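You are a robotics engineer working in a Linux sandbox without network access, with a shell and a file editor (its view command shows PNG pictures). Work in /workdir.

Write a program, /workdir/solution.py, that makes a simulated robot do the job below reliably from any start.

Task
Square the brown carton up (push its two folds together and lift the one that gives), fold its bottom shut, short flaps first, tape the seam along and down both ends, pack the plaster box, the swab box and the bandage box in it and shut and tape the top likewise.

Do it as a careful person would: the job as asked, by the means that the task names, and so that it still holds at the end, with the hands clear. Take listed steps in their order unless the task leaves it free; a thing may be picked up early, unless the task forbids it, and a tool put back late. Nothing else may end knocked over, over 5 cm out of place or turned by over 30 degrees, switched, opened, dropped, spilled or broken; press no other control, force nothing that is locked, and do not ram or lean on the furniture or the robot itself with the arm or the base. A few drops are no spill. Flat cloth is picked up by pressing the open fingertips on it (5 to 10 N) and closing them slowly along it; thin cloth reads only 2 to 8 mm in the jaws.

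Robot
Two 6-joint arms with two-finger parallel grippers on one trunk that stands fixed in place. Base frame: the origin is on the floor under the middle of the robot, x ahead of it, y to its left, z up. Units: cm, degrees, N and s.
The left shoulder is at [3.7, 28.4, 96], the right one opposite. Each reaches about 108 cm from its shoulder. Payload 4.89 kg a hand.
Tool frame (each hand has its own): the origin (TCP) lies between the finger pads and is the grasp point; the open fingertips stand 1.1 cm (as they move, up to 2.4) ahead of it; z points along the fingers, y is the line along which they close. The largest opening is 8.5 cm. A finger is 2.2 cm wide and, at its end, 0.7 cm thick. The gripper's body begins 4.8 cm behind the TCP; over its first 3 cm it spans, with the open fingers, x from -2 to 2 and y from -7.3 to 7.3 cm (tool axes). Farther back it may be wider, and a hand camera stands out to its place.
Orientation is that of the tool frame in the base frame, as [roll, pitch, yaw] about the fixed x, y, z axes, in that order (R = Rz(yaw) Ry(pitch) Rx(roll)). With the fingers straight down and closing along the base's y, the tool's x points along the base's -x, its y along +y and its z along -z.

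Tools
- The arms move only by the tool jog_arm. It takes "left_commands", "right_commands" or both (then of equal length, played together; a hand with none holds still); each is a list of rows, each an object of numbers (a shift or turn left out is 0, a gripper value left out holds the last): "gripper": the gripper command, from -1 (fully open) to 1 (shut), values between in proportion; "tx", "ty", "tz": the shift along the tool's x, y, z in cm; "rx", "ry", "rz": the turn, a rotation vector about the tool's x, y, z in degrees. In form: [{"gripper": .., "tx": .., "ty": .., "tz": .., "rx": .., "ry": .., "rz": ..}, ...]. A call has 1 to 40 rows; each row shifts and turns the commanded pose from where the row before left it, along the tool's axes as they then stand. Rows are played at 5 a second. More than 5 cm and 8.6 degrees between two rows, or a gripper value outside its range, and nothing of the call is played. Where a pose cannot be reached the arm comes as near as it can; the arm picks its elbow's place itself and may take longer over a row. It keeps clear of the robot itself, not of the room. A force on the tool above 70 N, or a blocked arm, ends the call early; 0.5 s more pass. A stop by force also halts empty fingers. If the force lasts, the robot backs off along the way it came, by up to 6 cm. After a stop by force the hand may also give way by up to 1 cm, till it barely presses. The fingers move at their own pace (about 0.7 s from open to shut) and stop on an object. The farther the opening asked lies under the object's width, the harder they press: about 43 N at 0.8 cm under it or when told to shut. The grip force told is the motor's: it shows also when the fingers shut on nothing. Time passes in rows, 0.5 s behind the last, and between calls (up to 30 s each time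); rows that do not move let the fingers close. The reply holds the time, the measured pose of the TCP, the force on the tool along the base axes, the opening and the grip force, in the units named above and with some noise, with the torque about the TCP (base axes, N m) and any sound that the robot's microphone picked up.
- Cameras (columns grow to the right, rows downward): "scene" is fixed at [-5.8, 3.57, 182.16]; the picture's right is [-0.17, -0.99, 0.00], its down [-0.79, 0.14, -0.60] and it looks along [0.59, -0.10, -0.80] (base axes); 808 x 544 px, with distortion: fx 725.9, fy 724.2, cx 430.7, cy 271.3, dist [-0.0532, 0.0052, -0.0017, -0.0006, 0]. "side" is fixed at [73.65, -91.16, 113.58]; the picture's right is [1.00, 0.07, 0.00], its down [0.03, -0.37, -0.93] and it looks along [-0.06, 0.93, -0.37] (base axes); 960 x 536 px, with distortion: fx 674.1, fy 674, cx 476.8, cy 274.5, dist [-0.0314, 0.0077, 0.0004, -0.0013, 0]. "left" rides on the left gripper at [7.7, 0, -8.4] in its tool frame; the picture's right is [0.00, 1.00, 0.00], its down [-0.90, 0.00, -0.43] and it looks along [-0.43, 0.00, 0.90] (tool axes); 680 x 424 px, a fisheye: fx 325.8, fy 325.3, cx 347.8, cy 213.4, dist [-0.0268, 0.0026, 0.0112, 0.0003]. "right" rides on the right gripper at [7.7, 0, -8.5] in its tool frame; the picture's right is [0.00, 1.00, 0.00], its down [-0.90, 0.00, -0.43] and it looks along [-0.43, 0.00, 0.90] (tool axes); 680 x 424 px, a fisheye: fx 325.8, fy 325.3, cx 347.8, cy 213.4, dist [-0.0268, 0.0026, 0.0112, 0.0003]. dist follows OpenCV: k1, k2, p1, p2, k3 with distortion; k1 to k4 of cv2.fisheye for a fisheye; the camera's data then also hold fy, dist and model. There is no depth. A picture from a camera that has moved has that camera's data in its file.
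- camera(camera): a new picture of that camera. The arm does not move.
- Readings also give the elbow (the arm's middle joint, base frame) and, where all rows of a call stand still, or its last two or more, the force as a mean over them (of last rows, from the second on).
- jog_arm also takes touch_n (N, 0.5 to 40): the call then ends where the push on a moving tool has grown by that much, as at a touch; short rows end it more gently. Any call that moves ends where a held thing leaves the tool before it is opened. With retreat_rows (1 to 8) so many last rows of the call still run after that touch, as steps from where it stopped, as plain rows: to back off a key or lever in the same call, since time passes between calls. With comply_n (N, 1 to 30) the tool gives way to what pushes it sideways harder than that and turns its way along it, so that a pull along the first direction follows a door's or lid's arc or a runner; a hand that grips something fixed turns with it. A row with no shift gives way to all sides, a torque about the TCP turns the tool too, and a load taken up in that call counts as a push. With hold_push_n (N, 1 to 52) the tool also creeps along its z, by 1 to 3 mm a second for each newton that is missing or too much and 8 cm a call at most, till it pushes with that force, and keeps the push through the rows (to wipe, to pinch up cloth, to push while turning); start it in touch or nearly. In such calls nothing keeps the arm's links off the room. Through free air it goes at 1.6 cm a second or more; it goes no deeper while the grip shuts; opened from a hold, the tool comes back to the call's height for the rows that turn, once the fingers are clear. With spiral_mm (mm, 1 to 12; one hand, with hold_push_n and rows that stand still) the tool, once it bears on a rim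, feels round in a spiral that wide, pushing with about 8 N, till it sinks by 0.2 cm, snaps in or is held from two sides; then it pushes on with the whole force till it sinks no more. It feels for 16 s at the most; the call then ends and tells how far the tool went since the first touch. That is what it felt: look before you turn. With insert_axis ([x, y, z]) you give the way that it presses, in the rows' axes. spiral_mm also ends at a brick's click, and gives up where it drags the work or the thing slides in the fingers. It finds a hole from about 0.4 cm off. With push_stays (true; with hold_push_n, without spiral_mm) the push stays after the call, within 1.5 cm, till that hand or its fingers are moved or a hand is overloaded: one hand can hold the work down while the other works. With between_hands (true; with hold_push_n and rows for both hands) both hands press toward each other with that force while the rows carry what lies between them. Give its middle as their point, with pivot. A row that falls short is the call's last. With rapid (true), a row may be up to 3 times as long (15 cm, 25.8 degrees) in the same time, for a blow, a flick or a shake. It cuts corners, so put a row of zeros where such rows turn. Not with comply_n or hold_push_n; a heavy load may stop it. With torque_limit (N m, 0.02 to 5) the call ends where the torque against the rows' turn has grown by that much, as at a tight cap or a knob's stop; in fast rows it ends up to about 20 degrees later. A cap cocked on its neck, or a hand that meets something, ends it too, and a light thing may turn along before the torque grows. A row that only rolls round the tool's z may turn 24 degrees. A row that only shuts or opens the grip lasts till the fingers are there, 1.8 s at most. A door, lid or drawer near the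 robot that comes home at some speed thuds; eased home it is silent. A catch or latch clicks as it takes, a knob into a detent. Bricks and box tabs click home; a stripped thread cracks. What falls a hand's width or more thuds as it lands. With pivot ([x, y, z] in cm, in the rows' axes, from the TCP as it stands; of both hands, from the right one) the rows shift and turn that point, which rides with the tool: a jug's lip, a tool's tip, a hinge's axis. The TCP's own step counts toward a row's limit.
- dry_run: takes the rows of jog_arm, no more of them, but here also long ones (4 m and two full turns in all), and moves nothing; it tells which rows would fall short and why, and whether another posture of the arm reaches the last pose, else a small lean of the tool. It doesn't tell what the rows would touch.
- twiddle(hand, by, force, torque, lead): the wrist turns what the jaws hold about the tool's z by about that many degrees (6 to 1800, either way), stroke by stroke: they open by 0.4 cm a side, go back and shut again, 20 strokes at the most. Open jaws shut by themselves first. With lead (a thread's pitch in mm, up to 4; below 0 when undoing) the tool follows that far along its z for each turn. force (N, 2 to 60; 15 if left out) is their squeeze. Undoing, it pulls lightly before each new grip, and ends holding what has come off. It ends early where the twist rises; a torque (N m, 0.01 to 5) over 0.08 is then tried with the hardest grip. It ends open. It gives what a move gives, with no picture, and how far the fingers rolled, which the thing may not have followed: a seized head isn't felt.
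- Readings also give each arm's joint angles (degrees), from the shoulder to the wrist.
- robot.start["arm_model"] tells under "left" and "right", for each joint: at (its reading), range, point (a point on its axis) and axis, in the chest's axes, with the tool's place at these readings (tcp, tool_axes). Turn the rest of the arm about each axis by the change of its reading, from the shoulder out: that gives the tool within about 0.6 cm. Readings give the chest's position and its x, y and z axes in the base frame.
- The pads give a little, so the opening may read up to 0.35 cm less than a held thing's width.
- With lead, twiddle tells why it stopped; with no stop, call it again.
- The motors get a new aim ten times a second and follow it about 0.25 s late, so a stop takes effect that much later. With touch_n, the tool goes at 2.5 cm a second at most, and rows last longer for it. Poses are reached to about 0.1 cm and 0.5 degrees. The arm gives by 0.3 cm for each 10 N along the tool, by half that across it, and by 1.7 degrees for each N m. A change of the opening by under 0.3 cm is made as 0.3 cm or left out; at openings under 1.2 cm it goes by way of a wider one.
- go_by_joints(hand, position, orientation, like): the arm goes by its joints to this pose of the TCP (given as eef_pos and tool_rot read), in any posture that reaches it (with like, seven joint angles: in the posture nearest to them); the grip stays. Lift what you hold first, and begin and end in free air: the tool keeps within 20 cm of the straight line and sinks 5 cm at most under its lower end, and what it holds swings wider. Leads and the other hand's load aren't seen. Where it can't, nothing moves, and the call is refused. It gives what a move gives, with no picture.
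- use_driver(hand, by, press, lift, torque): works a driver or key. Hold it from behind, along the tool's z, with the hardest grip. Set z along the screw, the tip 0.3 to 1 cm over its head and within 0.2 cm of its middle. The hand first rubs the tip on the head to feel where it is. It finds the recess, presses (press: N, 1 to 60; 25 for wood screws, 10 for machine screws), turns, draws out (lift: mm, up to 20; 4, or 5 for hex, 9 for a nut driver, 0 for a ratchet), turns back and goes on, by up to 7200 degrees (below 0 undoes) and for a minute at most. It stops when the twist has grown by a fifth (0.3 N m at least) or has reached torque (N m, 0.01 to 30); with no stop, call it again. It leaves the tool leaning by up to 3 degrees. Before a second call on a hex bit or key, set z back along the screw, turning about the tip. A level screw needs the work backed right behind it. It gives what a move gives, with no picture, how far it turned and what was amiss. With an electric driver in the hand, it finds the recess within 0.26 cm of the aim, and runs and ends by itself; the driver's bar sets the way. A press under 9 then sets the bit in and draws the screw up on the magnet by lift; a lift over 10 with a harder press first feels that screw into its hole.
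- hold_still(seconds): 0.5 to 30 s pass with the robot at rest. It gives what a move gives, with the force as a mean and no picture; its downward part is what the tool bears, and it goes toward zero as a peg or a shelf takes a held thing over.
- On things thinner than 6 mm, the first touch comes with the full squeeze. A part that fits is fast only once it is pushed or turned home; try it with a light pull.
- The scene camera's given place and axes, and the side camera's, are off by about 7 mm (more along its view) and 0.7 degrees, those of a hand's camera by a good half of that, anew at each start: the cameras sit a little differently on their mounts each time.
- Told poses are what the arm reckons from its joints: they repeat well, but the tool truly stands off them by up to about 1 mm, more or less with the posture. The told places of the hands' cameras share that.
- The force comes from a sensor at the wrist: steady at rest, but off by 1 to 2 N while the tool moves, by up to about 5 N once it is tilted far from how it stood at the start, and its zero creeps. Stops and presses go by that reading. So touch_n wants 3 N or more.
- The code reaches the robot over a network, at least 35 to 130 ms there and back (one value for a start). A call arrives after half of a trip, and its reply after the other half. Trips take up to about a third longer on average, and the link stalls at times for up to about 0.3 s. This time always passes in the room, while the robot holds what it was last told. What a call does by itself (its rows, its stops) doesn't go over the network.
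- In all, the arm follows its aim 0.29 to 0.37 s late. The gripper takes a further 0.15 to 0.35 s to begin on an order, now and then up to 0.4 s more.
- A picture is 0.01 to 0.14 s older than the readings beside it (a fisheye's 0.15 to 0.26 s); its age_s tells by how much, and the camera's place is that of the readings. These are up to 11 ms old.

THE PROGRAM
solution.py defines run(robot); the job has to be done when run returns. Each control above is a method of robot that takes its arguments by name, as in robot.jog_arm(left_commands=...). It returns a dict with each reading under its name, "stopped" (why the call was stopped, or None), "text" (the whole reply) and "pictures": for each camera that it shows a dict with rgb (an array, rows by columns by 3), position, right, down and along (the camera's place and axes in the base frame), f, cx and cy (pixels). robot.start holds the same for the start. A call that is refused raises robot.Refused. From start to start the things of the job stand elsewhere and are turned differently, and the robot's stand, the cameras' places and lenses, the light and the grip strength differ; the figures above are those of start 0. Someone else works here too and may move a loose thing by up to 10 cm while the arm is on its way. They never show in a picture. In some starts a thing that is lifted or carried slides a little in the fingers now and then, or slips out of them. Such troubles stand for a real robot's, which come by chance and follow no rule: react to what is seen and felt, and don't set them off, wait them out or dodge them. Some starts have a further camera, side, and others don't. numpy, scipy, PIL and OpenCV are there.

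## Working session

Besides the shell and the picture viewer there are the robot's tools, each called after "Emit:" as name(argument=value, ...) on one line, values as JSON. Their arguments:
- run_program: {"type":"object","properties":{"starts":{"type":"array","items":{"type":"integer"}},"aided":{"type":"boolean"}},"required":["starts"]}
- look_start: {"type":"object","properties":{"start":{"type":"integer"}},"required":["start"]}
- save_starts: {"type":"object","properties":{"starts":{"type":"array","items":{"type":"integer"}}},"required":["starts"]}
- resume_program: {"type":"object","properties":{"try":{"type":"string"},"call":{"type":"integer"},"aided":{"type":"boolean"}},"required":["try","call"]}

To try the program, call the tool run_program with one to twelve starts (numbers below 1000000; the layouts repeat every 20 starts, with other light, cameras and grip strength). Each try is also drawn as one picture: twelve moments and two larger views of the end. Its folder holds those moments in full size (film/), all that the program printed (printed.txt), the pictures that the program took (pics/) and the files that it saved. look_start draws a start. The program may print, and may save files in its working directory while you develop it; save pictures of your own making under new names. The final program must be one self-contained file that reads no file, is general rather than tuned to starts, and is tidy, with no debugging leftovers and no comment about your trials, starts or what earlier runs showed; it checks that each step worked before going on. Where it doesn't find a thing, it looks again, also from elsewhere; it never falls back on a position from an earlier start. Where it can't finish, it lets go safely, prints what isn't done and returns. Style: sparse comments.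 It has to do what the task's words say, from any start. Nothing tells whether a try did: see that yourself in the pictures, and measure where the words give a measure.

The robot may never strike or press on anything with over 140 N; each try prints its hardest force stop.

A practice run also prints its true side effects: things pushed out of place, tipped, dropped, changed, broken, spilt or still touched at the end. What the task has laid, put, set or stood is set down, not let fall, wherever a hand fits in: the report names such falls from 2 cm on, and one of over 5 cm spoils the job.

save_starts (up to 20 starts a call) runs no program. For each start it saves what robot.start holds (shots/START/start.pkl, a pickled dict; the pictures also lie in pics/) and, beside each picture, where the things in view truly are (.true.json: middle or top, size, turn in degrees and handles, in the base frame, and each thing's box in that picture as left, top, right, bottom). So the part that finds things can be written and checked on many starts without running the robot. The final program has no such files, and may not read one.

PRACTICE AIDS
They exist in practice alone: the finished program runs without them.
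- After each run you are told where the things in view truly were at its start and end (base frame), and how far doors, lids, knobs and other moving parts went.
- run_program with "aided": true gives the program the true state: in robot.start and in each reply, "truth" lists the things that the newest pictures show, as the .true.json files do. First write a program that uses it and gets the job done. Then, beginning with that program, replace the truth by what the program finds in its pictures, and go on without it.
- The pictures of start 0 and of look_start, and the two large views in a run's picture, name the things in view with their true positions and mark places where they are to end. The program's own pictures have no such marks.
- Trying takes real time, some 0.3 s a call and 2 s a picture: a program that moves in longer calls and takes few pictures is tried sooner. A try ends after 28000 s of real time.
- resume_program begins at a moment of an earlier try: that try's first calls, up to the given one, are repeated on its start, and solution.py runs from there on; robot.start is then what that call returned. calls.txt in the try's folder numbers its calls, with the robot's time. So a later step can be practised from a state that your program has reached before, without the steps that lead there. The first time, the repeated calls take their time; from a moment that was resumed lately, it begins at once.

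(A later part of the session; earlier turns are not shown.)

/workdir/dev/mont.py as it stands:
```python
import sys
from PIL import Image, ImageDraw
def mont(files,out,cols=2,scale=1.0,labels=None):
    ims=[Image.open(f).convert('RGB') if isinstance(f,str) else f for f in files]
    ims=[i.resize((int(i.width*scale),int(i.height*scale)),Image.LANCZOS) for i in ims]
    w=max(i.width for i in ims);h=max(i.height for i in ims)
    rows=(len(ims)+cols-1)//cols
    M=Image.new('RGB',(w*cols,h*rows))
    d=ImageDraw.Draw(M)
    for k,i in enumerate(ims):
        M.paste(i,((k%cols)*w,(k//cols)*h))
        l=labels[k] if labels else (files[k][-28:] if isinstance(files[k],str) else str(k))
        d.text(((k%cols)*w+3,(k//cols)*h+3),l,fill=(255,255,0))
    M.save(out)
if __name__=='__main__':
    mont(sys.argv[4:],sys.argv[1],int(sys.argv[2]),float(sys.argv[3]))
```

Emit:
run_program(starts=[13], aided=true)

```text
start 13: the program ran to its end; ended at 56 s after 34 calls; force stops 0; side effects: carton left is still touched; carton left bottom is still touched; carton left top is still touched; carton gun is still touched; picture: runs/010_start13/film.png
truly, at the start (base frame, cm): brown carton middle [65.0, -7.1, 72.2], turned -45.0 degrees; plaster box middle [42.1, 6.0, 73.6], turned -45.0 degrees; brown carton inside top [62.0, -10.1, 79.8], turned -45.0 degrees; swab box middle [48.8, 12.7, 73.9], turned -45.0 degrees; bandage box middle [58.8, 17.6, 73.8], turned 11.0 degrees; brown carton back bottom flap middle [69.5, -23.8, 73.1], turned to 0.0 degrees (shut 90.0, open 0.0); brown carton right bottom flap middle [72.3, -26.0, 72.4], turned to -0.0 degrees (shut 90.0, open 0.0); brown carton back wall middle [75.6, -17.7, 73.1], turned to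 178.0 degrees (shut 90.0, open 0.0); brown carton right wall middle [78.1, -20.2, 72.4], turned to 2.0 degrees (shut 90.0, open 0.0); brown carton front bottom flap middle [58.9, -13.2, 72.2], turned to 0.0 degrees (shut 90.0, open 0.0); brown carton right top flap middle [83.9, -14.3, 72.4], turned to -0.0 degrees (shut 90.0, open 0.0); brown carton back top flap middle [81.7, -11.6, 73.1], turned to 0.0 degrees (shut 90.0, open 0.0); brown carton left bottom flap middle [56.7, -10.4, 72.8], turned to 0.0 degrees (shut 90.0, open 0.0); red tape gun middle [96.5, -32.9, 74.9], turned 45.0 degrees; brown carton left wall middle [62.5, -4.6, 72.8], turned to 2.0 degrees (shut 90.0, open 0.0); brown carton front top flap middle [71.1, -1.0, 72.2], turned to 0.0 degrees (shut 90.0, open 0.0)
truly, at the end (base frame, cm): brown carton middle [65.0, -7.1, 72.2], turned -45.0 degrees; plaster box middle [42.1, 6.0, 73.6], turned -45.0 degrees; brown carton inside top [62.0, -10.1, 79.8], turned -45.0 degrees; swab box middle [48.8, 12.7, 73.9], turned -45.0 degrees; bandage box middle [58.8, 17.6, 73.8], turned 11.0 degrees; brown carton left wall middle [62.5, -4.6, 72.8], turned to 2.0 degrees (shut 90.0, open 0.0); red tape gun middle [75.5, -17.5, 90.6], turned 135.0 degrees; brown carton left bottom flap middle [56.7, -10.4, 72.8], turned to 0.0 degrees (shut 90.0, open 0.0); brown carton left top flap middle [68.4, 1.2, 72.8], turned to 0.0 degrees (shut 90.0, open 0.0); brown carton front bottom flap middle [58.9, -13.2, 72.2], turned to 0.1 degrees (shut 90.0, open 0.0); brown carton front top flap middle [71.1, -1.0, 72.2], turned to 0.0 degrees (shut 90.0, open 0.0); brown carton back wall middle [75.6, -17.7, 73.1], turned to 178.0 degrees (shut 90.0, open 0.0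); brown carton right wall middle [78.1, -20.2, 72.4], turned to 2.0 degrees (shut 90.0, open 0.0); brown carton back bottom flap middle [69.5, -23.8, 73.1], turned to 0.0 degrees (shut 90.0, open 0.0); brown carton back top flap middle [81.7, -11.6, 73.1], turned to 0.0 degrees (shut 90.0, open 0.0); brown carton right bottom flap middle [72.3, -26.0, 72.4], turned to -0.0 degrees (shut 90.0, open 0.0)
truly, parts that move: brown carton back bottom flap turns from 90 (shut) to 0 (open) degrees: 0 at the start, 0 to 0 on the way, 0 at the end; brown carton right bottom flap turns from 90 (shut) to 0 (open) degrees: -0 at the start, -0 to -0 on the way, -0 at the end; brown carton back wall turns from 90 (shut) to 0 (open) degrees: 178 at the start, 178 to 178 on the way, 178 at the end; brown carton right wall turns from 90 (shut) to 0 (open) degrees: 2 at the start, 2 to 2 on the way, 2 at the end; brown carton front bottom flap turns from 90 (shut) to 0 (open) degrees: 0 at the start, 0 to 0.1 on the way, 0.1 at the end; brown carton right top flap turns from 90 (shut) to 0 (open) degrees: -0 at the start, -0 to -0 on the way, -0 at the end; brown carton back top flap turns from 90 (shut) to 0 (open) degrees: 0 at the start, 0 to 0 on the way, 0 at the end; brown carton left bottom flap turns from 90 (shut) to 0 (open) degrees: 0 at the start, 0 to 0 on the way, 0 at the end
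ne, as far along as the tool got
   r [10.16 -0.3  22.86] e [-0.1  -0.1   2.46] re [0.1 0.  0. ] F [ 2.1  1.  -0.6] T [-0.28  0.3   0.2 ] g 2.21 40.2 q [  2  33 115 205  60 144]
    TXT ["stopped in row 7 (right hand): the force on the tool changed by as much as was asked; the commanded pose now lies on the row's line, as far along as the tool got"]
z 2.4648460379061845
#15 t=29.1 stop=None
   r [10.24 -0.2  22.82] e [-0.02  0.    0.26] re [0.1 0.1 0. ] F [1.2 0.4 5.7] T [-0.38  0.35  0.17] g 2.21 40.6 q [  2  33 115 204  60 144]
#17 t=30.9 stop=None
   r [ 9.28 -0.21 22.82] e [ 0.02 -0.01  0.26] re [ 0.2 -0.6  0. ] F [ 3.  -0.   4.6] T [-0.16  0.04  0.22] g 2.21 40.6 q [  3  33 116 206  61 145]
#18 t=32.9 stop=None
   r [ 7.33 -0.23 22.82] e [ 0.07 -0.03  0.26] re [ 0.2 -0.6  0. ] F [3.  1.7 5.6] T [-0.28 -0.01  0.19] g 2.21 40.9 q [  4  33 117 207  62 146]
#19 t=35.2 stop=None
   r [ 4.32 -0.22 22.81] e [ 0.06 -0.02  0.25] re [ 0.2 -0.6  0.1] F [3.  0.8 5.3] T [-0.29  0.02  0.22] g 2.21 40.6 q [  7  32 119 209  65 147]
#20 t=37.5 stop=None
   r [ 1.34 -0.27 22.81] e [ 0.08 -0.07  0.25] re [ 0.2 -0.5  0. ] F [2.8 0.6 5.4] T [-0.21  0.05  0.22] g 2.21 41.2 q [ 10  31 121 210  67 149]
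#23 t=40.1 stop=None
   r [ 0.32 -0.22 25.79] e [ 0.06 -0.02 -0.07] re [0.2 0.2 0. ] F [ 2.2  1.2 -2.6] T [-0.23  0.39  0.19] g 2.21 41.1 q [ 11  27 121 206  68 150]
#25 t=44.2 stop=None
   r [ 9.09 -0.16 24.68] e [ 0.05  0.04 -0.  ] re [0.  0.1 0.1] F [ 1.5  1.5 -2.5] T [-0.3   0.11  0.14] g 2.21 41.1 q [ -2  30 113 191  46 159]
#27 t=47.8 stop=None
   r [15.21 -0.19 21.1 ] e [ 0.02  0.01 -0.02] re [ 0.1 -0.  -0.1] F [ 1.5  1.3 -1.7] T [-0.37 -0.11  0.16] g 2.21 40.9 q [ -8  39 105 180  32 165]
#29 t=50.9 stop=None
   r [18.82 -0.16 17.11] e [ 0.02  0.04 -0.06] re [ 0.1 -0.1  0. ] F [ 1.8  1.9 -1.8] T [-0.37 -0.23  0.24] g 2.21 40.6 q [-12  46  99 173  23 168]
#31 t=53.2 stop=None
   r [17.85 -0.22 19.09] e [ 0.06 -0.02 -0.08] re [ 0.1 -0.1  0. ] F [ 2.3  1.4 -2.5] T [-0.24 -0.17  0.23] g 2.21 41.3 q [-11  44 100 172  24 169]
#33 t=56.2 stop=None
   r [17.81 -0.23 24.07] e [ 0.02 -0.03 -0.1 ] re [ 0.1 -0.1  0. ] F [ 2.4  1.7 -2.9] T [-0.23 -0.15  0.27] g 2.21 40.3 q [-11  38 100 167  24 169]
   STATE back b=0 back t=0 back wall=178 front b=0 front t=0 left b=0 left t=0 left wall=2 right b=-0 right wall=2
    brown carton [0.  0.  0.2] {'yaw': -45.0, 'tilt': 0, 'size': [22.0, 9.6, 0.4]}
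    red tape gun [14.78  0.07 18.6 ] {'yaw': 135.0, 'tilt': 90, 'size': [30.7, 12.5, 5.8]}
```

```bash
cd /workdir; ls runs/010_start13 runs/010_start13/pics; head -c 6000 runs/010_start13/printed.txt; cat dev/e3.py
```

```text
runs/010_start13:
calls.txt
film
film.png
pics
printed.txt
solution.py

runs/010_start13/pics:
000_left.json
000_left.png
000_right.json
000_right.png
000_scene.json
000_scene.png
000_side.json
000_side.png
007_side.json
007_side.png
008_right.json
008_right.png
011_side.json
011_side.png
012_left.json
012_left.png
017_left.json
017_left.png
021_side.json
021_side.png
027_side.json
027_side.png
028_left.json
028_left.png
030_side.json
030_side.png
033_side.json
033_side.png
035_side.json
035_side.png
038_side.json
038_side.png
040_side.json
040_side.png
043_side.json
043_side.png
#1 t=2.5 stop=None
   r [41.86 -6.97 14.84] e [ 0.04 -0.    0.08] re [ 0.   0.1 -0. ] F [0.9 0.5 0.6] T [-0.08  0.11  0.04] g 5.05 0.0 q [-16  47  74 136  64 -58]
#2 t=5.3 stop=None
   r [41.85 -2.03  3.11] e [ 0.04 -0.06  0.01] re [ 0.1  0.1 -0.1] F [ 1.6 -0.1  1.7] T [-0.08  0.21  0.1 ] g 5.05 0.2 q [-13  60  67 144  65 -54]
#3 t=7.6 stop=None
   r [41.85 -2.03  3.13] e [ 0.04 -0.06  0.03] re [ 0.   0.1 -0.1] F [ 1.5 -0.6  2.7] T [-0.36  0.32  0.12] g 2.21 40.5 q [-13  60  67 144  65 -54]
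#4 t=10.9 stop=None
   r [41.79 -1.94 18.02] e [-0.03  0.03 -0.08] re [-0.1 -0.   0.3] F [ 0.8  0.4 -3.2] T [-0.43  0.02  0.02] g 2.21 40.3 q [-13  49  64 130  65 -55]
   STATE back b=0 back t=0 back wall=178 left t=0 right b=-0 right t=-0 right wall=2
    brown carton [0.  0.  0.2] {'yaw': -45.0, 'tilt': 0, 'size': [22.0, 9.6, 0.4]}
    red tape gun [40.02  4.1  17.8 ] {'yaw': 45.0, 'tilt': 0, 'size': [30.7, 12.5, 5.8]}
#7 t=17.5 stop=None
   l [-8.07 -0.05  8.97] e [-0.07 -0.05 -0.03] re [ 0.   0.1 -0.2] F [-0.8  1.6  2.2] T [-0.18  0.12 -0.09] g 8.51 0.0 q [ 24  38 114 184  78 -18]
   r [18.19 -0.26 28.37] e [-0.07 -0.06 -0.03] re [0.3 0.1 0. ] F [ 1.6  0.7 -2.5] T [-0.23  0.34  0.13] g 2.21 41.1 q [ -4  30 107 192  55 140]
   STATE back b=0 back t=0 back wall=178 front b=0 front t=0 left b=0 left t=0 left wall=2 right wall=2
    brown carton [0.  0.  0.2] {'yaw': -45.0, 'tilt': 0, 'size': [22.0, 9.6, 0.4]}
    red tape gun [21.35 -0.   23.  ] {'yaw': -44.0, 'tilt': 90, 'size': [30.7, 12.5, 5.8]}
#10 t=22.3 stop=stopped in row 20 (left hand): the force on the tool changed by as much as was asked; the commanded pose now lies on the row's line, as far along as the tool got
   l [-7.98 -0.01  2.34] e [ 0.02 -0.01  1.34] re [-0.  -0.2 -0.2] F [-1.2  1.1  2.6] T [-0.14 -0.03 -0.09] g 8.55 0.3 q [ 24  47 112 192  78 -18]
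    TXT ["stopped in row 20 (left hand): the force on the tool changed by as much as was asked; the commanded pose now lies on the row's line, as far along as the tool got"]
#11 t=23.6 stop=None
   l [-7.99 -0.01  2.32] e [-0.01 -0.01  0.38] re [-0.  -0.3  0. ] F [-0.1  2.3  9.5] T [-0.2  -0.1  -0.06] g 8.55 0.2 q [ 24  47 112 193  78 -18]
#12 t=25.4 stop=None
   r [10.16 -0.25 23.95] e [-0.1  -0.05  0.05] re [0.2 0.2 0. ] F [ 2.3  1.4 -2.9] T [-0.19  0.36  0.22] g 2.21 41.1 q [  2  32 115 203  60 144]
#14 t=27.5 stop=stopped in row 7 (right hand): the force on the tool changed by as much as was asked; the commanded pose now lies on the row's line, as far along as the tool got
   r [10.16 -0.3  22.86] e [-0.1  -0.1   2.46] re [0.1 0.  0. ] F [ 2.1  1.  -0.6] T [-0.28  0.3   0.2 ] g 2.21 40.2 q [  2  33 115 205  60 144]
    TXT ["stopped in row 7 (right hand): the force on the tool changed by as much as was asked; the commanded pose now lies on the row's line, as far along as the tool got"]
z 2.4648460379061845
#15 t=29.1 stop=None
   r [10.24 -0.2  22.82] e [-0.02  0.    0.26] re [0.1 0.1 0. ] F [1.2 0.4 5.7] T [-0.38  0.35  0.17] g 2.21 40.6 q [  2  33 115 204  60 144]
#17 t=30.9 stop=None
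   r [ 9.28 -0.21 22.82] e [ 0.02 -0.01  0.26] re [ 0.2 -0.6  0. ] F [ 3.  -0.   4.6] T [-0.16  0.04  0.22] g 2.21 40.6 q [  3  33 116 206  61 145]
#18 t=32.9 stop=None
   r [ 7.33 -0.23 22.82] e [ 0.07 -0.03  0.26] re [ 0.2 -0.6  0. ] F [3.  1.7 5.6] T [-0.28 -0.01  0.19] g 2.21 40.9 q [  4  33 117 207  62 146]
#19 t=35.2 stop=None
   r [ 4.32 -0.22 22.81] e [ 0.06 -0.02  0.25] re [ 0.2 -0.6  0.1] F [3.  0.8 5.3] T [-0.29  0.02  0.22] g 2.21 40.6 q [  7  32 119 209  65 147]
#20 t=37.5 stop=None
   r [ 1.34 -0.27 22.81] e [ 0.08 -0.07  0.25] re [ 0.2 -0.5  0. ] F [2.8 0.6 5.4] T [-0.21  0.05  0.22] g 2.21 41.2 q [ 10  31 121 210  67 149]
#23 t=40.1 stop=None
   r [ 0.32 -0.22 25.79] e [ 0.06 -0.02 -0.07] re [0.2 0.2 0. ] F [ 2.2  1.2 -2.6] T [-0.23  0.39  0.19] g 2.21 41.1 q [ 11  27 121 206  68 150]
#25 t=44.2 stop=None
   r [ 9.09 -0.16 24.68] e [ 0.05  0.04 -0.  ] re [0.  0.1 0.1] F [ 1.5  1.5 -2.5] T [-0.3   0.11  0.14] g 2.21 41.1 q [ -2  30 113 191  46 159]
#27 t=47.8 stop=None
   r [15.21 -0.19 21.1 ] e [ 0.02  0.01 -0.02] re [ 0.1 -0.  -0.1] F [ 1.5  1.3 -1.7] T [-0.37 -0.11  0.16] g 2.21 40.9 q [ -8  39 105 180  32 165]
#29 t=50.9 stop=None
   r [18.82 -0.16 17.11] e [ 0.02  0.04 -0.06] re [ 0.1 -0.1  0. ] F [ 1.8  1.9 -1.8] T [-0.37 -0.23  0.24] g 2.21 40.6 q [-12  46  99 173  23 168]
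#31 t=53.2 stop=None
   r [17.85 -0.22 19.09] e [ 0.06 -0.02 -0.08] re [ 0.1 -0.1  0. ] F [ 2.3  1.4 -2.5] T [-0.24 -0.17  0.23] g 2.21 41.3 q [-11  44 100 172  24 169]
#33 t=56.2 stop=None
   r [17.81 -0.23 24.07] e [ 0.02 -0.03 -0.1 ] re [ 0.1 -0.1  0. ] F [ 2.4  1.7 -2.9] T [-0.23 -0.15  0.27] g 2.21 40.3 q [-11  38 100 167  24 169]
   STATE back b=0 back t=0 back wall=178 front b=0 front t=0 left b=0 left t=0 left wall=2 right b=-0 right wall=2
    brown carton [0.  0.  0.2] {'yaw': -45.0, 'tilt': 0, 'size': [22.0, 9.6, 0.4]}
    red tape gun [14.78  0.07 18.6 ] {'yaw': 135.0, 'tilt': 90, 'size': [30.7, 12.5, 5.8]}
def run(robot):
    b=Bot(robot); T=things(robot.start); g=T['brown carton']
    a=np.radians(g['yaw']); u=np.array([np.cos(a),np.sin(a),0]); v=np.cross(UP,u)
    O=np.array([*g['centre'][:2],72.]); b.B=np.column_stack([u,v,UP]); b.O=O
    P=lambda x,y,z:O+x*u+y*v+z*UP
    gun=T['red tape gun']; a=np.radians(gun['yaw']); ga=np.array([np.cos(a),np.sin(a),0]); gs=np.cross(UP,ga)
    c=np.array(gun['centre']); G=np.column_stack([ga,gs,UP]); roller=c+14.15*ga-4.9*gs
    R=rotv(-gs*30)@frame(-UP,gs); p=c-6*ga-1.3*gs+UP*.2
    b.move(right=(p-R[:,2]*10+UP*3,R),grip={'right':gcmd(5)})
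    b.move(right=(p,R),step=1.5,pad=1); b.grip('right',rows=5)
    Rh=G.T@R; ph=G.T@(p-roller)
    b.sync('right'); b.move(right=(p+UP*15,R),step=1.5,pad=3); state(b,'side'); b.cam('right')
    def Gp(x,z,th):
        t=np.radians(th); A=np.cos(t)*u+np.sin(t)*UP; M=np.column_stack([A,np.cross(-v,A),-v])
        return (P(x,0,z)+M@ph,M@Rh)
    RL=rotv(-v*35)@frame(-UP,v)
    b.move(right=Gp(20,8,-75),left=(P(-8,0,9),RL),pad=3,grip={'left':gcmd(8.5)}); state(b,'side'); b.cam('left')
    b.move(left=(P(-8,0,1),RL),touch_n=10,step=.4); b.move(left=(b.p['left']-UP*.4,None),pad=2)
    b.move(right=Gp(12,3.5,-75),pad=1); b.cam('left')
    b.move(right=Gp(12,0,-75),touch_n=6,step=.25)
    z=(b.B.T@(b.p['right']-Gp(12,0,-75)[0]))[2]; print('z',z)
    b.move(right=Gp(12,z-.3,-75),pad=3); b.cam('side')
    for x in (11,9,6,3):
        b.move(right=Gp(x,z-.3,-75),step=.7,pad=3)
    b.cam('side'); b.cam('left')
    b.move(right=Gp(2,z+3,-75),step=.7,pad=3); b.cam('side')
    for th in (-100,-120,-135):
        b.move(right=Gp(2,z+3,th),step=.7,turn=4,pad=3); b.cam('side')
    b.move(right=Gp(1,z+5,-135),step=.7,pad=3); b.cam('side')
    b.move(right=Gp(1,z+10,-135),step=.7,pad=3); state(b,'side')
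```

```bash
cd /workdir; cat dev/base0.py; cat dev/cam.py; cat dev/kin.py
```

```text
import numpy as np, cv2, time, pickle
from scipy.spatial.transform import Rotation as Rot
def unit(v):
    v=np.asarray(v,float); return v/np.linalg.norm(v)
def rotv(v): return Rot.from_rotvec(np.asarray(v,float),degrees=True).as_matrix()
def vec(R): return Rot.from_matrix(R).as_rotvec(degrees=True)
def rpy(a): return Rot.from_euler('xyz',a,degrees=True).as_matrix()
def frame(z,y):
    z=unit(z); y=np.asarray(y,float); y=unit(y-z*(y@z)); return np.column_stack([np.cross(y,z),y,z])
UP=np.array([0,0,1.])
np.set_printoptions(precision=2,suppress=True,linewidth=200)
class Bot:
    def __init__(s,robot):
        s.r=robot; s.last=dict(robot.start); s.p={}; s.R={}; s.n=0; s.verbose=True; s.B=np.eye(3); s.O=np.zeros(3)
        for h in('left','right'): s.sync(h)
    def pos(s,h): return np.array(s.last[h+'_eef_pos'],float)
    def rot(s,h): return rpy(s.last[h+'_tool_rot'])
    def force(s,h): return np.array(s.last[h+'_ft_force'],float)
    def gap(s,h): return s.last[h+'_finger_gap']
    def sync(s,h): s.p[h]=s.pos(h); s.R[h]=s.rot(h)
    def took(s,rep,hs=('left','right')):
        s.last.update(rep); s.n+=1
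        if s.verbose:
            print(f"#{s.n} t={rep.get('time')} stop={rep.get('stopped')}")
            for h in hs:
                print('  ',h[0],s.B.T@(s.pos(h)-s.O),'e',s.B.T@(s.pos(h)-s.p[h]),'re',np.round(s.B.T@vec(s.rot(h)@s.R[h].T),1),'F',np.round(s.B.T@s.force(h),1),'T',s.B.T@s.last[h+'_ft_torque'],'g',s.gap(h),s.last[h+'_grasp_force'],'q',np.round(np.delete(s.last[h+'_joint angles'],2)).astype(int))
            ex=[l for l in rep['text'].split('\n') if not l.startswith(('left_','right_','time','chest')) and 'joints allow' not in l]
            if ex: print('    TXT',ex)
        return rep
    def move(s,left=None,right=None,step=3.0,turn=7.0,grip=None,pad=0,**kw):
        W={h:w for h,w in(('left',left),('right',right)) if w is not None}
        W={h:(w if isinstance(w,list) else [w]) for h,w in W.items()}
        K=max(len(w) for w in W.values())
        cur={h:(s.p[h],s.R[h]) for h in W}; seq={h:[] for h in W}
        for k in range(K):
            tg={}
            for h in W:
                p,R=W[h][min(k,len(W[h])-1)]
                tg[h]=(cur[h][0] if p is None else np.asarray(p,float),cur[h][1] if R is None else R)
            n=max(1,int(np.ceil(max(max(np.linalg.norm(tg[h][0]-cur[h][0])/step,np.linalg.norm(vec(cur[h][1].T@tg[h][1]))/turn) for h in W)-1e-6)))
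            for h in W:
                dv=vec(cur[h][1].T@tg[h][1])
                for i in range(1,n+1): seq[h].append((cur[h][0]+(tg[h][0]-cur[h][0])*i/n,cur[h][1]@rotv(dv*i/n)))
            cur=tg
        for h in W: seq[h]+=[seq[h][-1]]*pad
        N=len(seq[next(iter(W))]); rep=None
        for a in range(0,N,40):
            args={}
            for h in W:
                rows=[]
                for p,R in seq[h][a:a+40]:
                    t=s.R[h].T@(p-s.p[h]); r=vec(s.R[h].T@R)
                    row=dict(zip(('tx','ty','tz','rx','ry','rz'),map(float,[*t,*r])))
                    if grip and h in grip: row['gripper']=float(grip[h])
                    rows.append(row); s.p[h]=p; s.R[h]=R
                args[h+'_commands']=rows
            rep=s.took(s.r.jog_arm(**args,**kw),W)
            if rep['stopped'] or 'out of reach' in rep['text']:
                for h in W: s.sync(h)
                break
        return rep
    def grip(s,h,gap=None,rows=2):
        g=1.0 if gap is None else float(np.clip(1-2*gap/8.5,-1,1))
        return s.took(s.r.jog_arm(**{h+'_commands':[{'gripper':g}]*rows}),[h])
    def cam(s,c):
        rep=s.r.camera(camera=c); s.n+=1
        if 'truth' in rep: s.last['truth']=rep['truth']
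        return rep['pictures'][c]
def things(rep):
    t=rep['truth']
    if isinstance(t,dict): t=t.get('things',t)
    return {x['name']:x for x in t}

def tip(gap): return 1.1+np.sqrt(5.72**2-(gap/2-.55)**2)-4.36
def gcmd(gap): return float(np.clip(1-2*gap/8.5,-1,1))
def state(b,cam='scene',names=None):
    b.cam(cam); T=things(b.last)
    o=[]
    for n,t in T.items():
        if 'now' in t: o.append(f"{n[13:].replace(' flap','').replace('bottom','b').replace('top','t')}={t['now']:.0f}")
    print('   STATE',' '.join(sorted(o)))
    for n in ['brown carton','red tape gun']:
        if n in T: print('   ',n,b.B.T@(np.array(T[n]['centre'])-b.O),{k:T[n].get(k) for k in('yaw','tilt','size')})
    return T
import numpy as np, cv2, json, pickle
def load(png):
    d=json.load(open(png.replace('.png','.json')))
    d={k:(np.array(v) if isinstance(v,list) else v) for k,v in d.items()}
    d['rgb']=cv2.imread(png)[:,:,::-1].copy()
    return d
def project(c,P):
    P=np.asarray(P,float); Q=P-c['position']
    x=Q@c['right'];y=Q@c['down'];z=Q@c['along']
    k=c.get('dist')
    if c.get('model')=='fisheye':
        r=np.hypot(x,y)+1e-9; t=np.arctan2(r,z); t2=t*t
        td=t*(1+t2*(k[0]+t2*(k[1]+t2*(k[2]+t2*k[3]))))
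        u,v=x/r*td,y/r*td
    else:
        a,b=x/z,y/z; r2=a*a+b*b
        if k is None: k=np.zeros(5)
        g=1+r2*(k[0]+r2*(k[1]+r2*k[4]))
        u=a*g+2*k[2]*a*b+k[3]*(r2+2*a*a); v=b*g+k[2]*(r2+2*b*b)+2*k[3]*a*b
    return np.stack([c['f']*u+c['cx'],c.get('fy',c['f'])*v+c['cy']],-1)
def ray(c,uv):
    uv=np.asarray(uv,float)
    u=(uv[...,0]-c['cx'])/c['f']; v=(uv[...,1]-c['cy'])/c.get('fy',c['f'])
    k=c.get('dist')
    if c.get('model')=='fisheye':
        td=np.hypot(u,v)+1e-9; t=td.copy()
        for _ in range(10):
            t2=t*t; t=td/(1+t2*(k[0]+t2*(k[1]+t2*(k[2]+t2*k[3]))))
        s=np.sin(t)/td; x,y,z=u*s,v*s,np.cos(t)
    else:
        a,b=u.copy(),v.copy()
        for _ in range(10):
            r2=a*a+b*b; g=1+r2*(k[0]+r2*(k[1]+r2*k[4]))
            a,b=(u-2*k[2]*a*b-k[3]*(r2+2*a*a))/g,(v-k[2]*(r2+2*b*b)-2*k[3]*a*b)/g
        x,y,z=a,b,np.ones_like(a)
    d=x[...,None]*c['right']+y[...,None]*c['down']+z[...,None]*c['along']
    return d/np.linalg.norm(d,axis=-1,keepdims=True)
def onz(c,uv,z):
    d=ray(c,uv); return c['position']+d*((z-c['position'][2])/d[...,2])[...,None]
def plane(c,o,ex,ey,w,h,s):
    u,v=np.meshgrid(np.arange(int(w*s))/s,np.arange(int(h*s))/s)
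    P=np.asarray(o)+u[...,None]*np.asarray(ex)+v[...,None]*np.asarray(ey)
    uv=project(c,P).astype(np.float32)
    return cv2.remap(c['rgb'],uv[...,0],uv[...,1],cv2.INTER_CUBIC)
import numpy as np
UPPER,FORE,SIDE,WRIST,HAND=42.5,39.2,13.4,10.0,24.2
LO=np.array([-170,-95,2,-66,-170,-175.]); HI=np.array([170,112,164,273,170,175.])
def ik(hand,p,R,ref):
    sg=1 if hand=='right' else -1
    z=R[:,2]; W=p-HAND*z-np.array([6,-42*sg,96.])
    rho=np.hypot(W[0],W[1])
    if rho<SIDE+1: return None
    psi=np.arctan2(W[1],W[0])-sg*np.arcsin(SIDE/rho)
    r=np.array([np.cos(psi),np.sin(psi),0]); n=np.array([-r[1],r[0],0]); up=np.array([0,0,1.])
    fl=1 if ref[4]>0 else -1
    q6=fl*np.arccos(np.clip(sg*z@n,-1,1))
    g=np.arctan2(-fl*z@r,-fl*z[2]); w=np.cos(g)*r-np.sin(g)*up
    a,c=(W-WRIST*w)@r,(W-WRIST*w)[2]
    ce=(a*a+c*c-UPPER**2-FORE**2)/(2*UPPER*FORE)
    if abs(ce)>1: return None
    q4=np.arccos(ce); q2=np.arctan2(a,c)-np.arctan2(FORE*np.sin(q4),UPPER+FORE*ce)
    q7=sg*np.arctan2(np.cross(-w,R[:,0])@z,-w@R[:,0])
    q=np.degrees([sg*psi,q2,q4,q2+q4-g,q6,q7])
    q[[3,5]]+=360*np.round((ref[[3,5]]-q[[3,5]])/360)
    return q
if __name__=='__main__':
    import pickle
    from scipy.spatial.transform import Rotation as Rot
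    for i in (0,3,9):
        s=pickle.load(open(f'shots/{i}/start.pkl','rb'))
        for h in('left','right'):
            q=np.delete(s[h+'_joint angles'],2)
            print(q,np.round(ik(h,np.array(s[h+'_eef_pos']),Rot.from_euler('xyz',s[h+'_tool_rot'],degrees=True).as_matrix(),q),1))
    sd=np.array([-np.sin(np.radians(52)),np.cos(np.radians(52)),0])
    R=Rot.from_rotvec(sd*25,degrees=True).as_matrix()@np.column_stack([np.cross(sd,[0,0,-1]),sd,[0,0,-1]])
    print(ik('right',np.array([89.89,-40.57,86.99]),R,q),[-2.5, 74.6,  9.3, 68.9, 110.2, -51.6])
    v=np.array([1,1,0])/2**.5;u=np.array([1,-1,0])/2**.5
    R=Rot.from_rotvec(-v*25,degrees=True).as_matrix()@np.column_stack([-u,v,[0,0,-1]])
    print(ik('left',np.array([65,-7.1,72+24.35])-14.96*u,R,np.array([0,0,0,110,90,0.])),[ 22,12,114,149,81,-21])
```

```bash
cd /workdir; P=runs/010_start13/pics; python3 dev/mont.py v/m.png 2 0.9 $P/021_side.png $P/027_side.png $P/030_side.png $P/035_side.png $P/038_side.png $P/043_side.png; python3 dev/mont.py v/m2.png 2 1.3 $P/008_right.png $P/012_left.png $P/017_left.png $P/028_left.png
```

```text
(no output)
```

View /workdir/v/m.png

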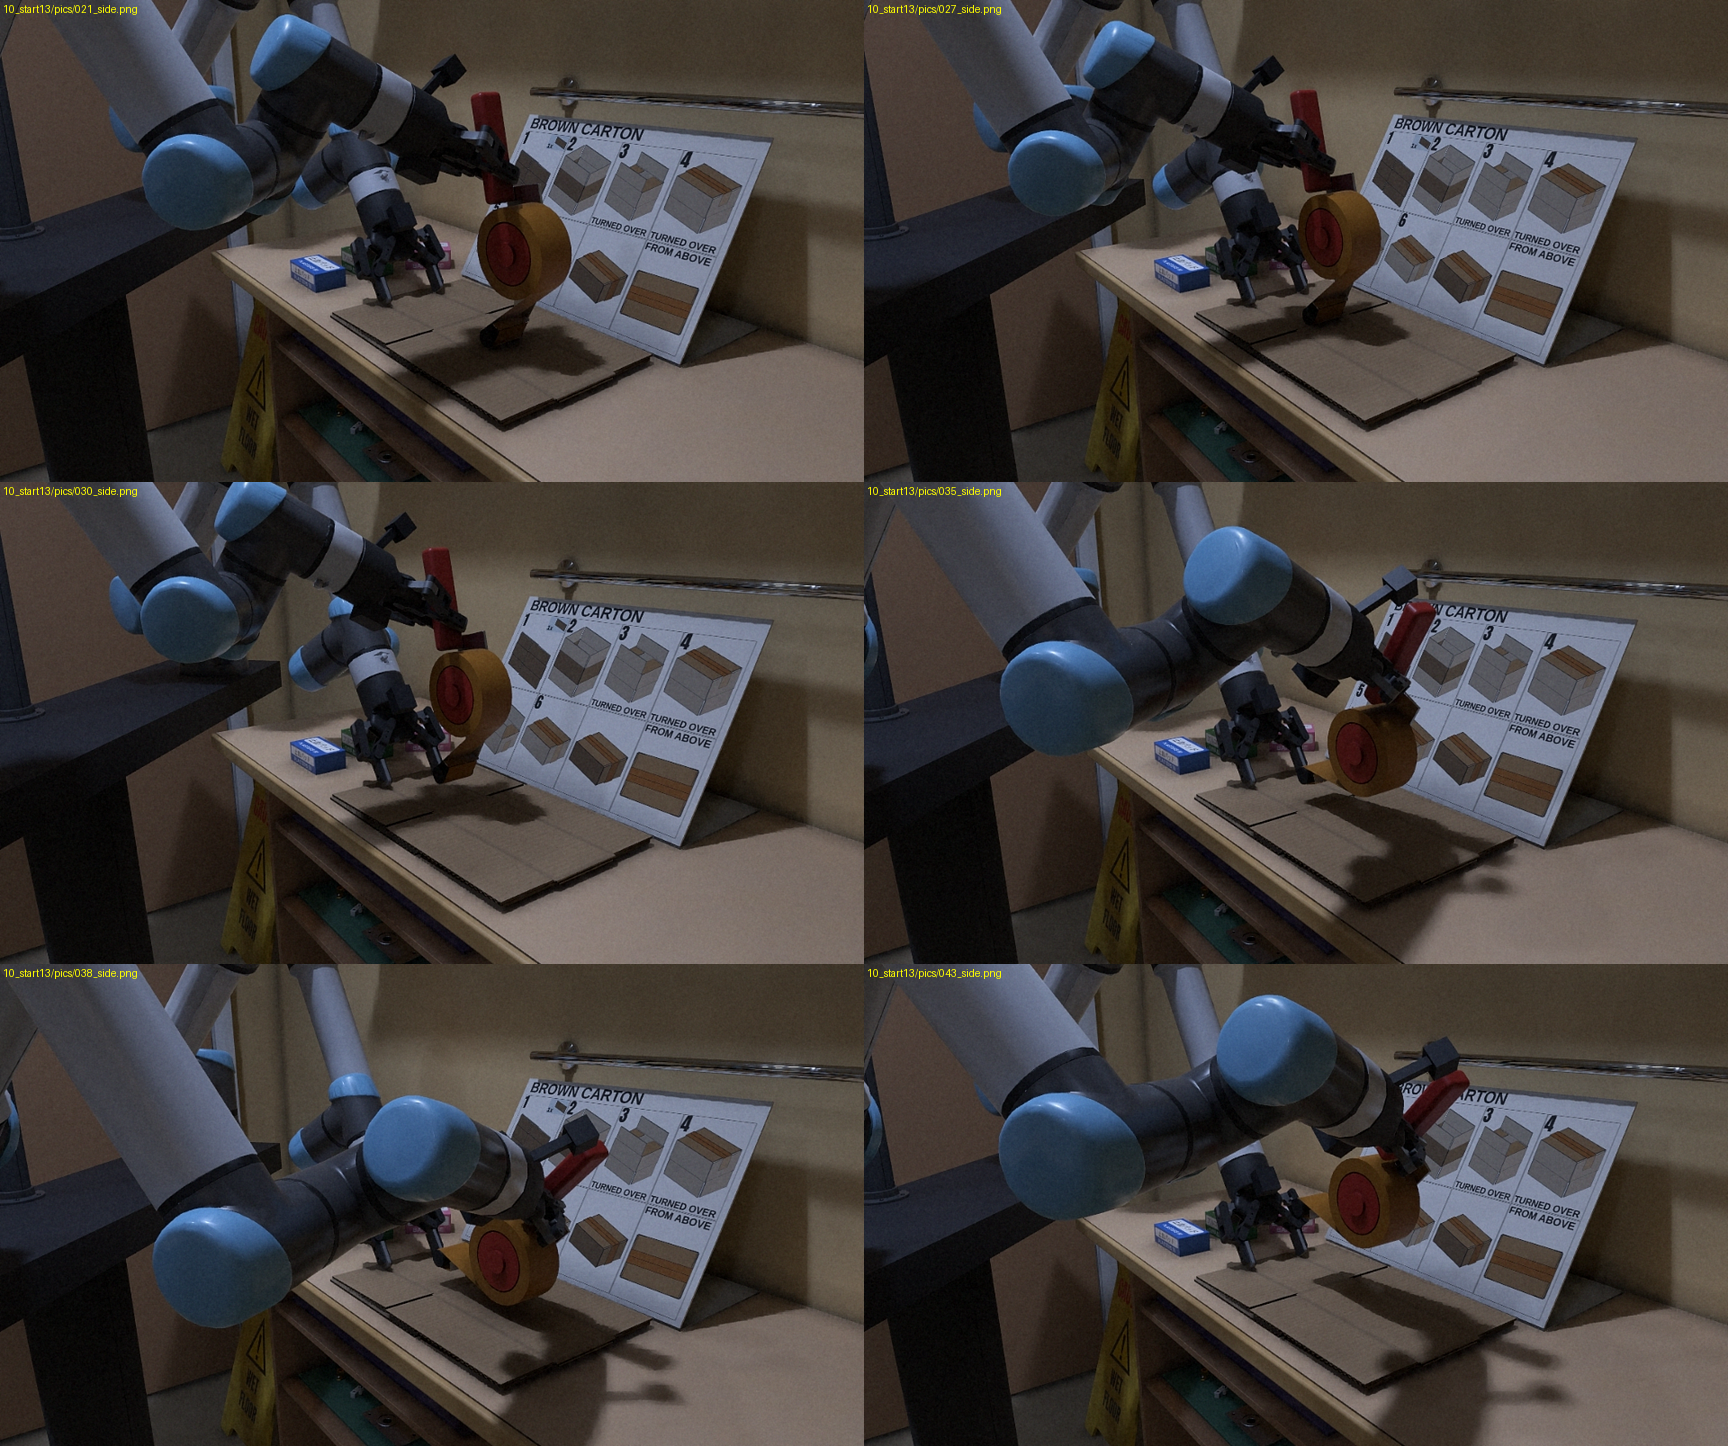

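View /workdir/v/m2.png

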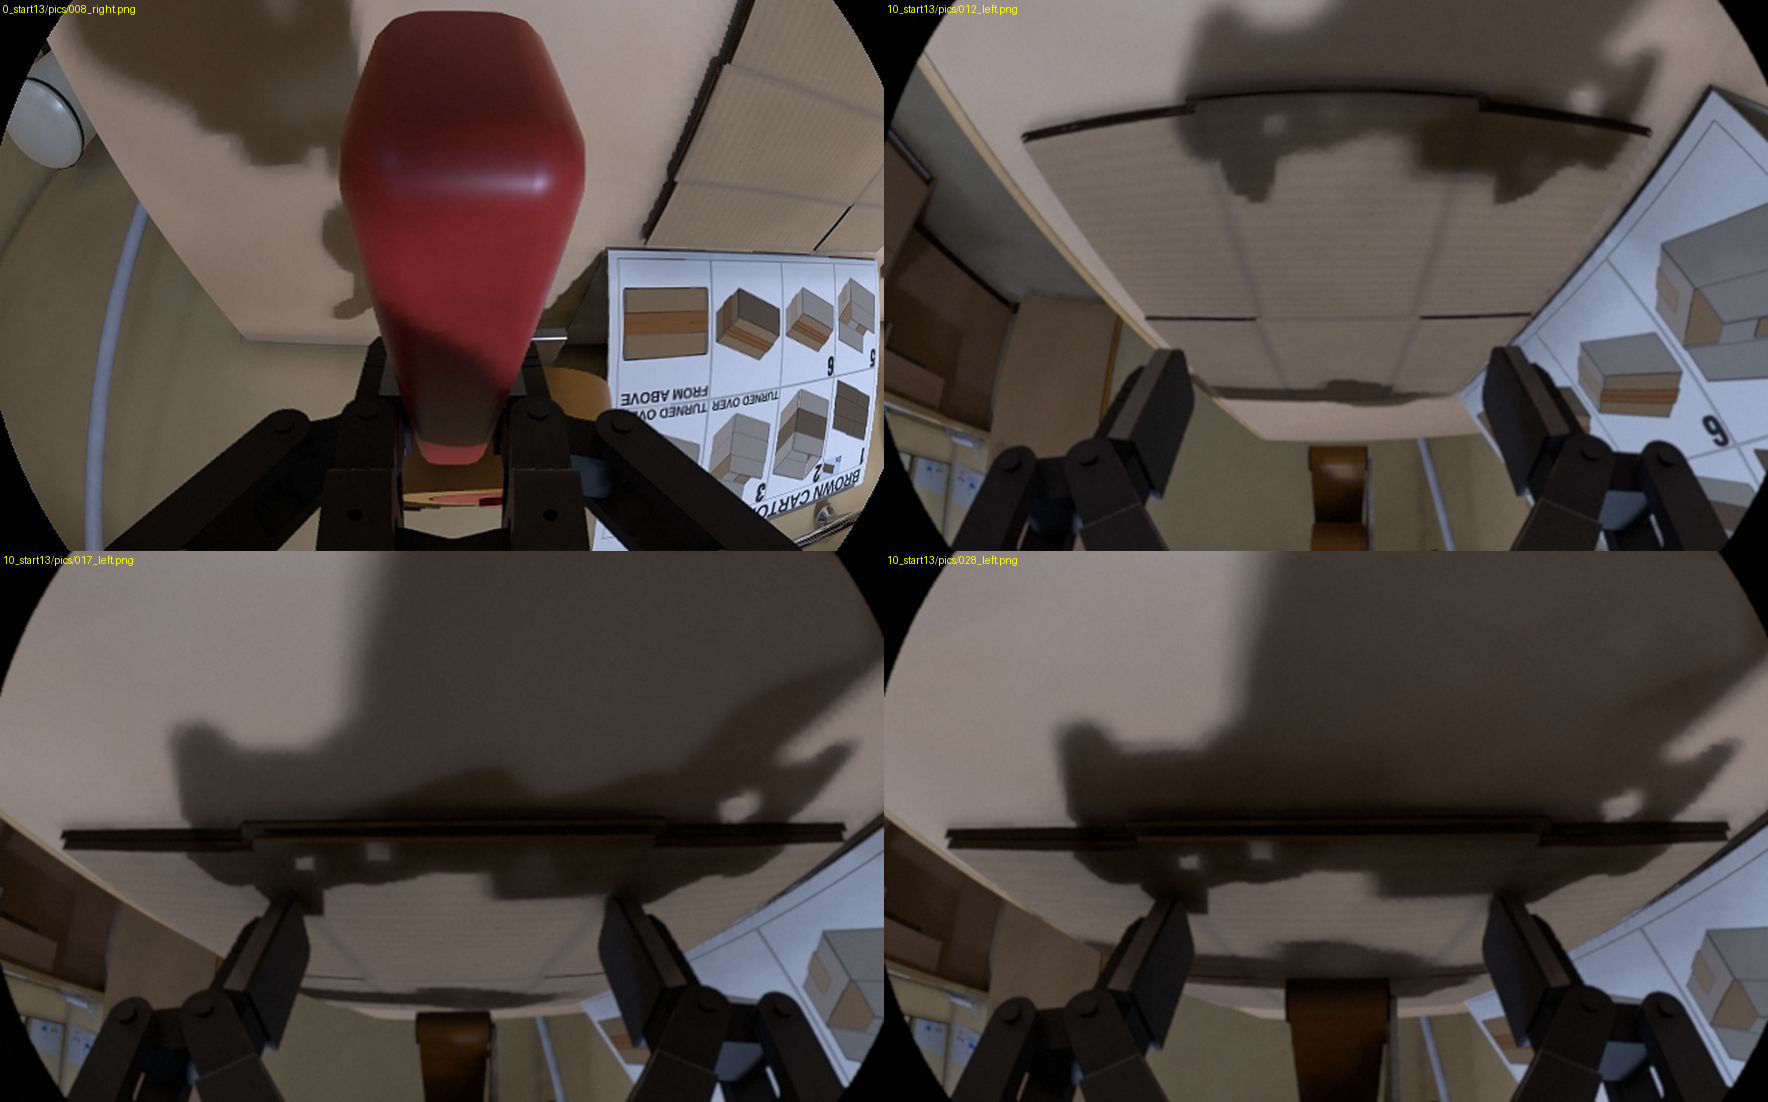

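```bash
cd /workdir; cat > /tmp/z.py <<'E'
import cv2,numpy as np,sys
P='runs/010_start13/pics/'
def crop(f,x,y,w,h,s=5,g=.55):
    im=cv2.imread(P+f)[y:y+h,x:x+w].astype(np.float32)/255
    im=cv2.resize(im,None,fx=s,fy=s,interpolation=cv2.INTER_CUBIC).clip(0,1)**g
    return (im*255).astype(np.uint8)
a=[crop('021_side.png',500,270,150,130),crop('027_side.png',450,250,150,130),crop('030_side.png',450,230,150,130),crop('011_side.png',560,230,150,130)]
cv2.imwrite('v/m.png',np.vstack([np.hstack(a[:2]),np.hstack(a[2:])]))
E
python3 /tmp/z.py; ls v
```

```text
a.png
b.png
c.png
m.png
m2.png
```

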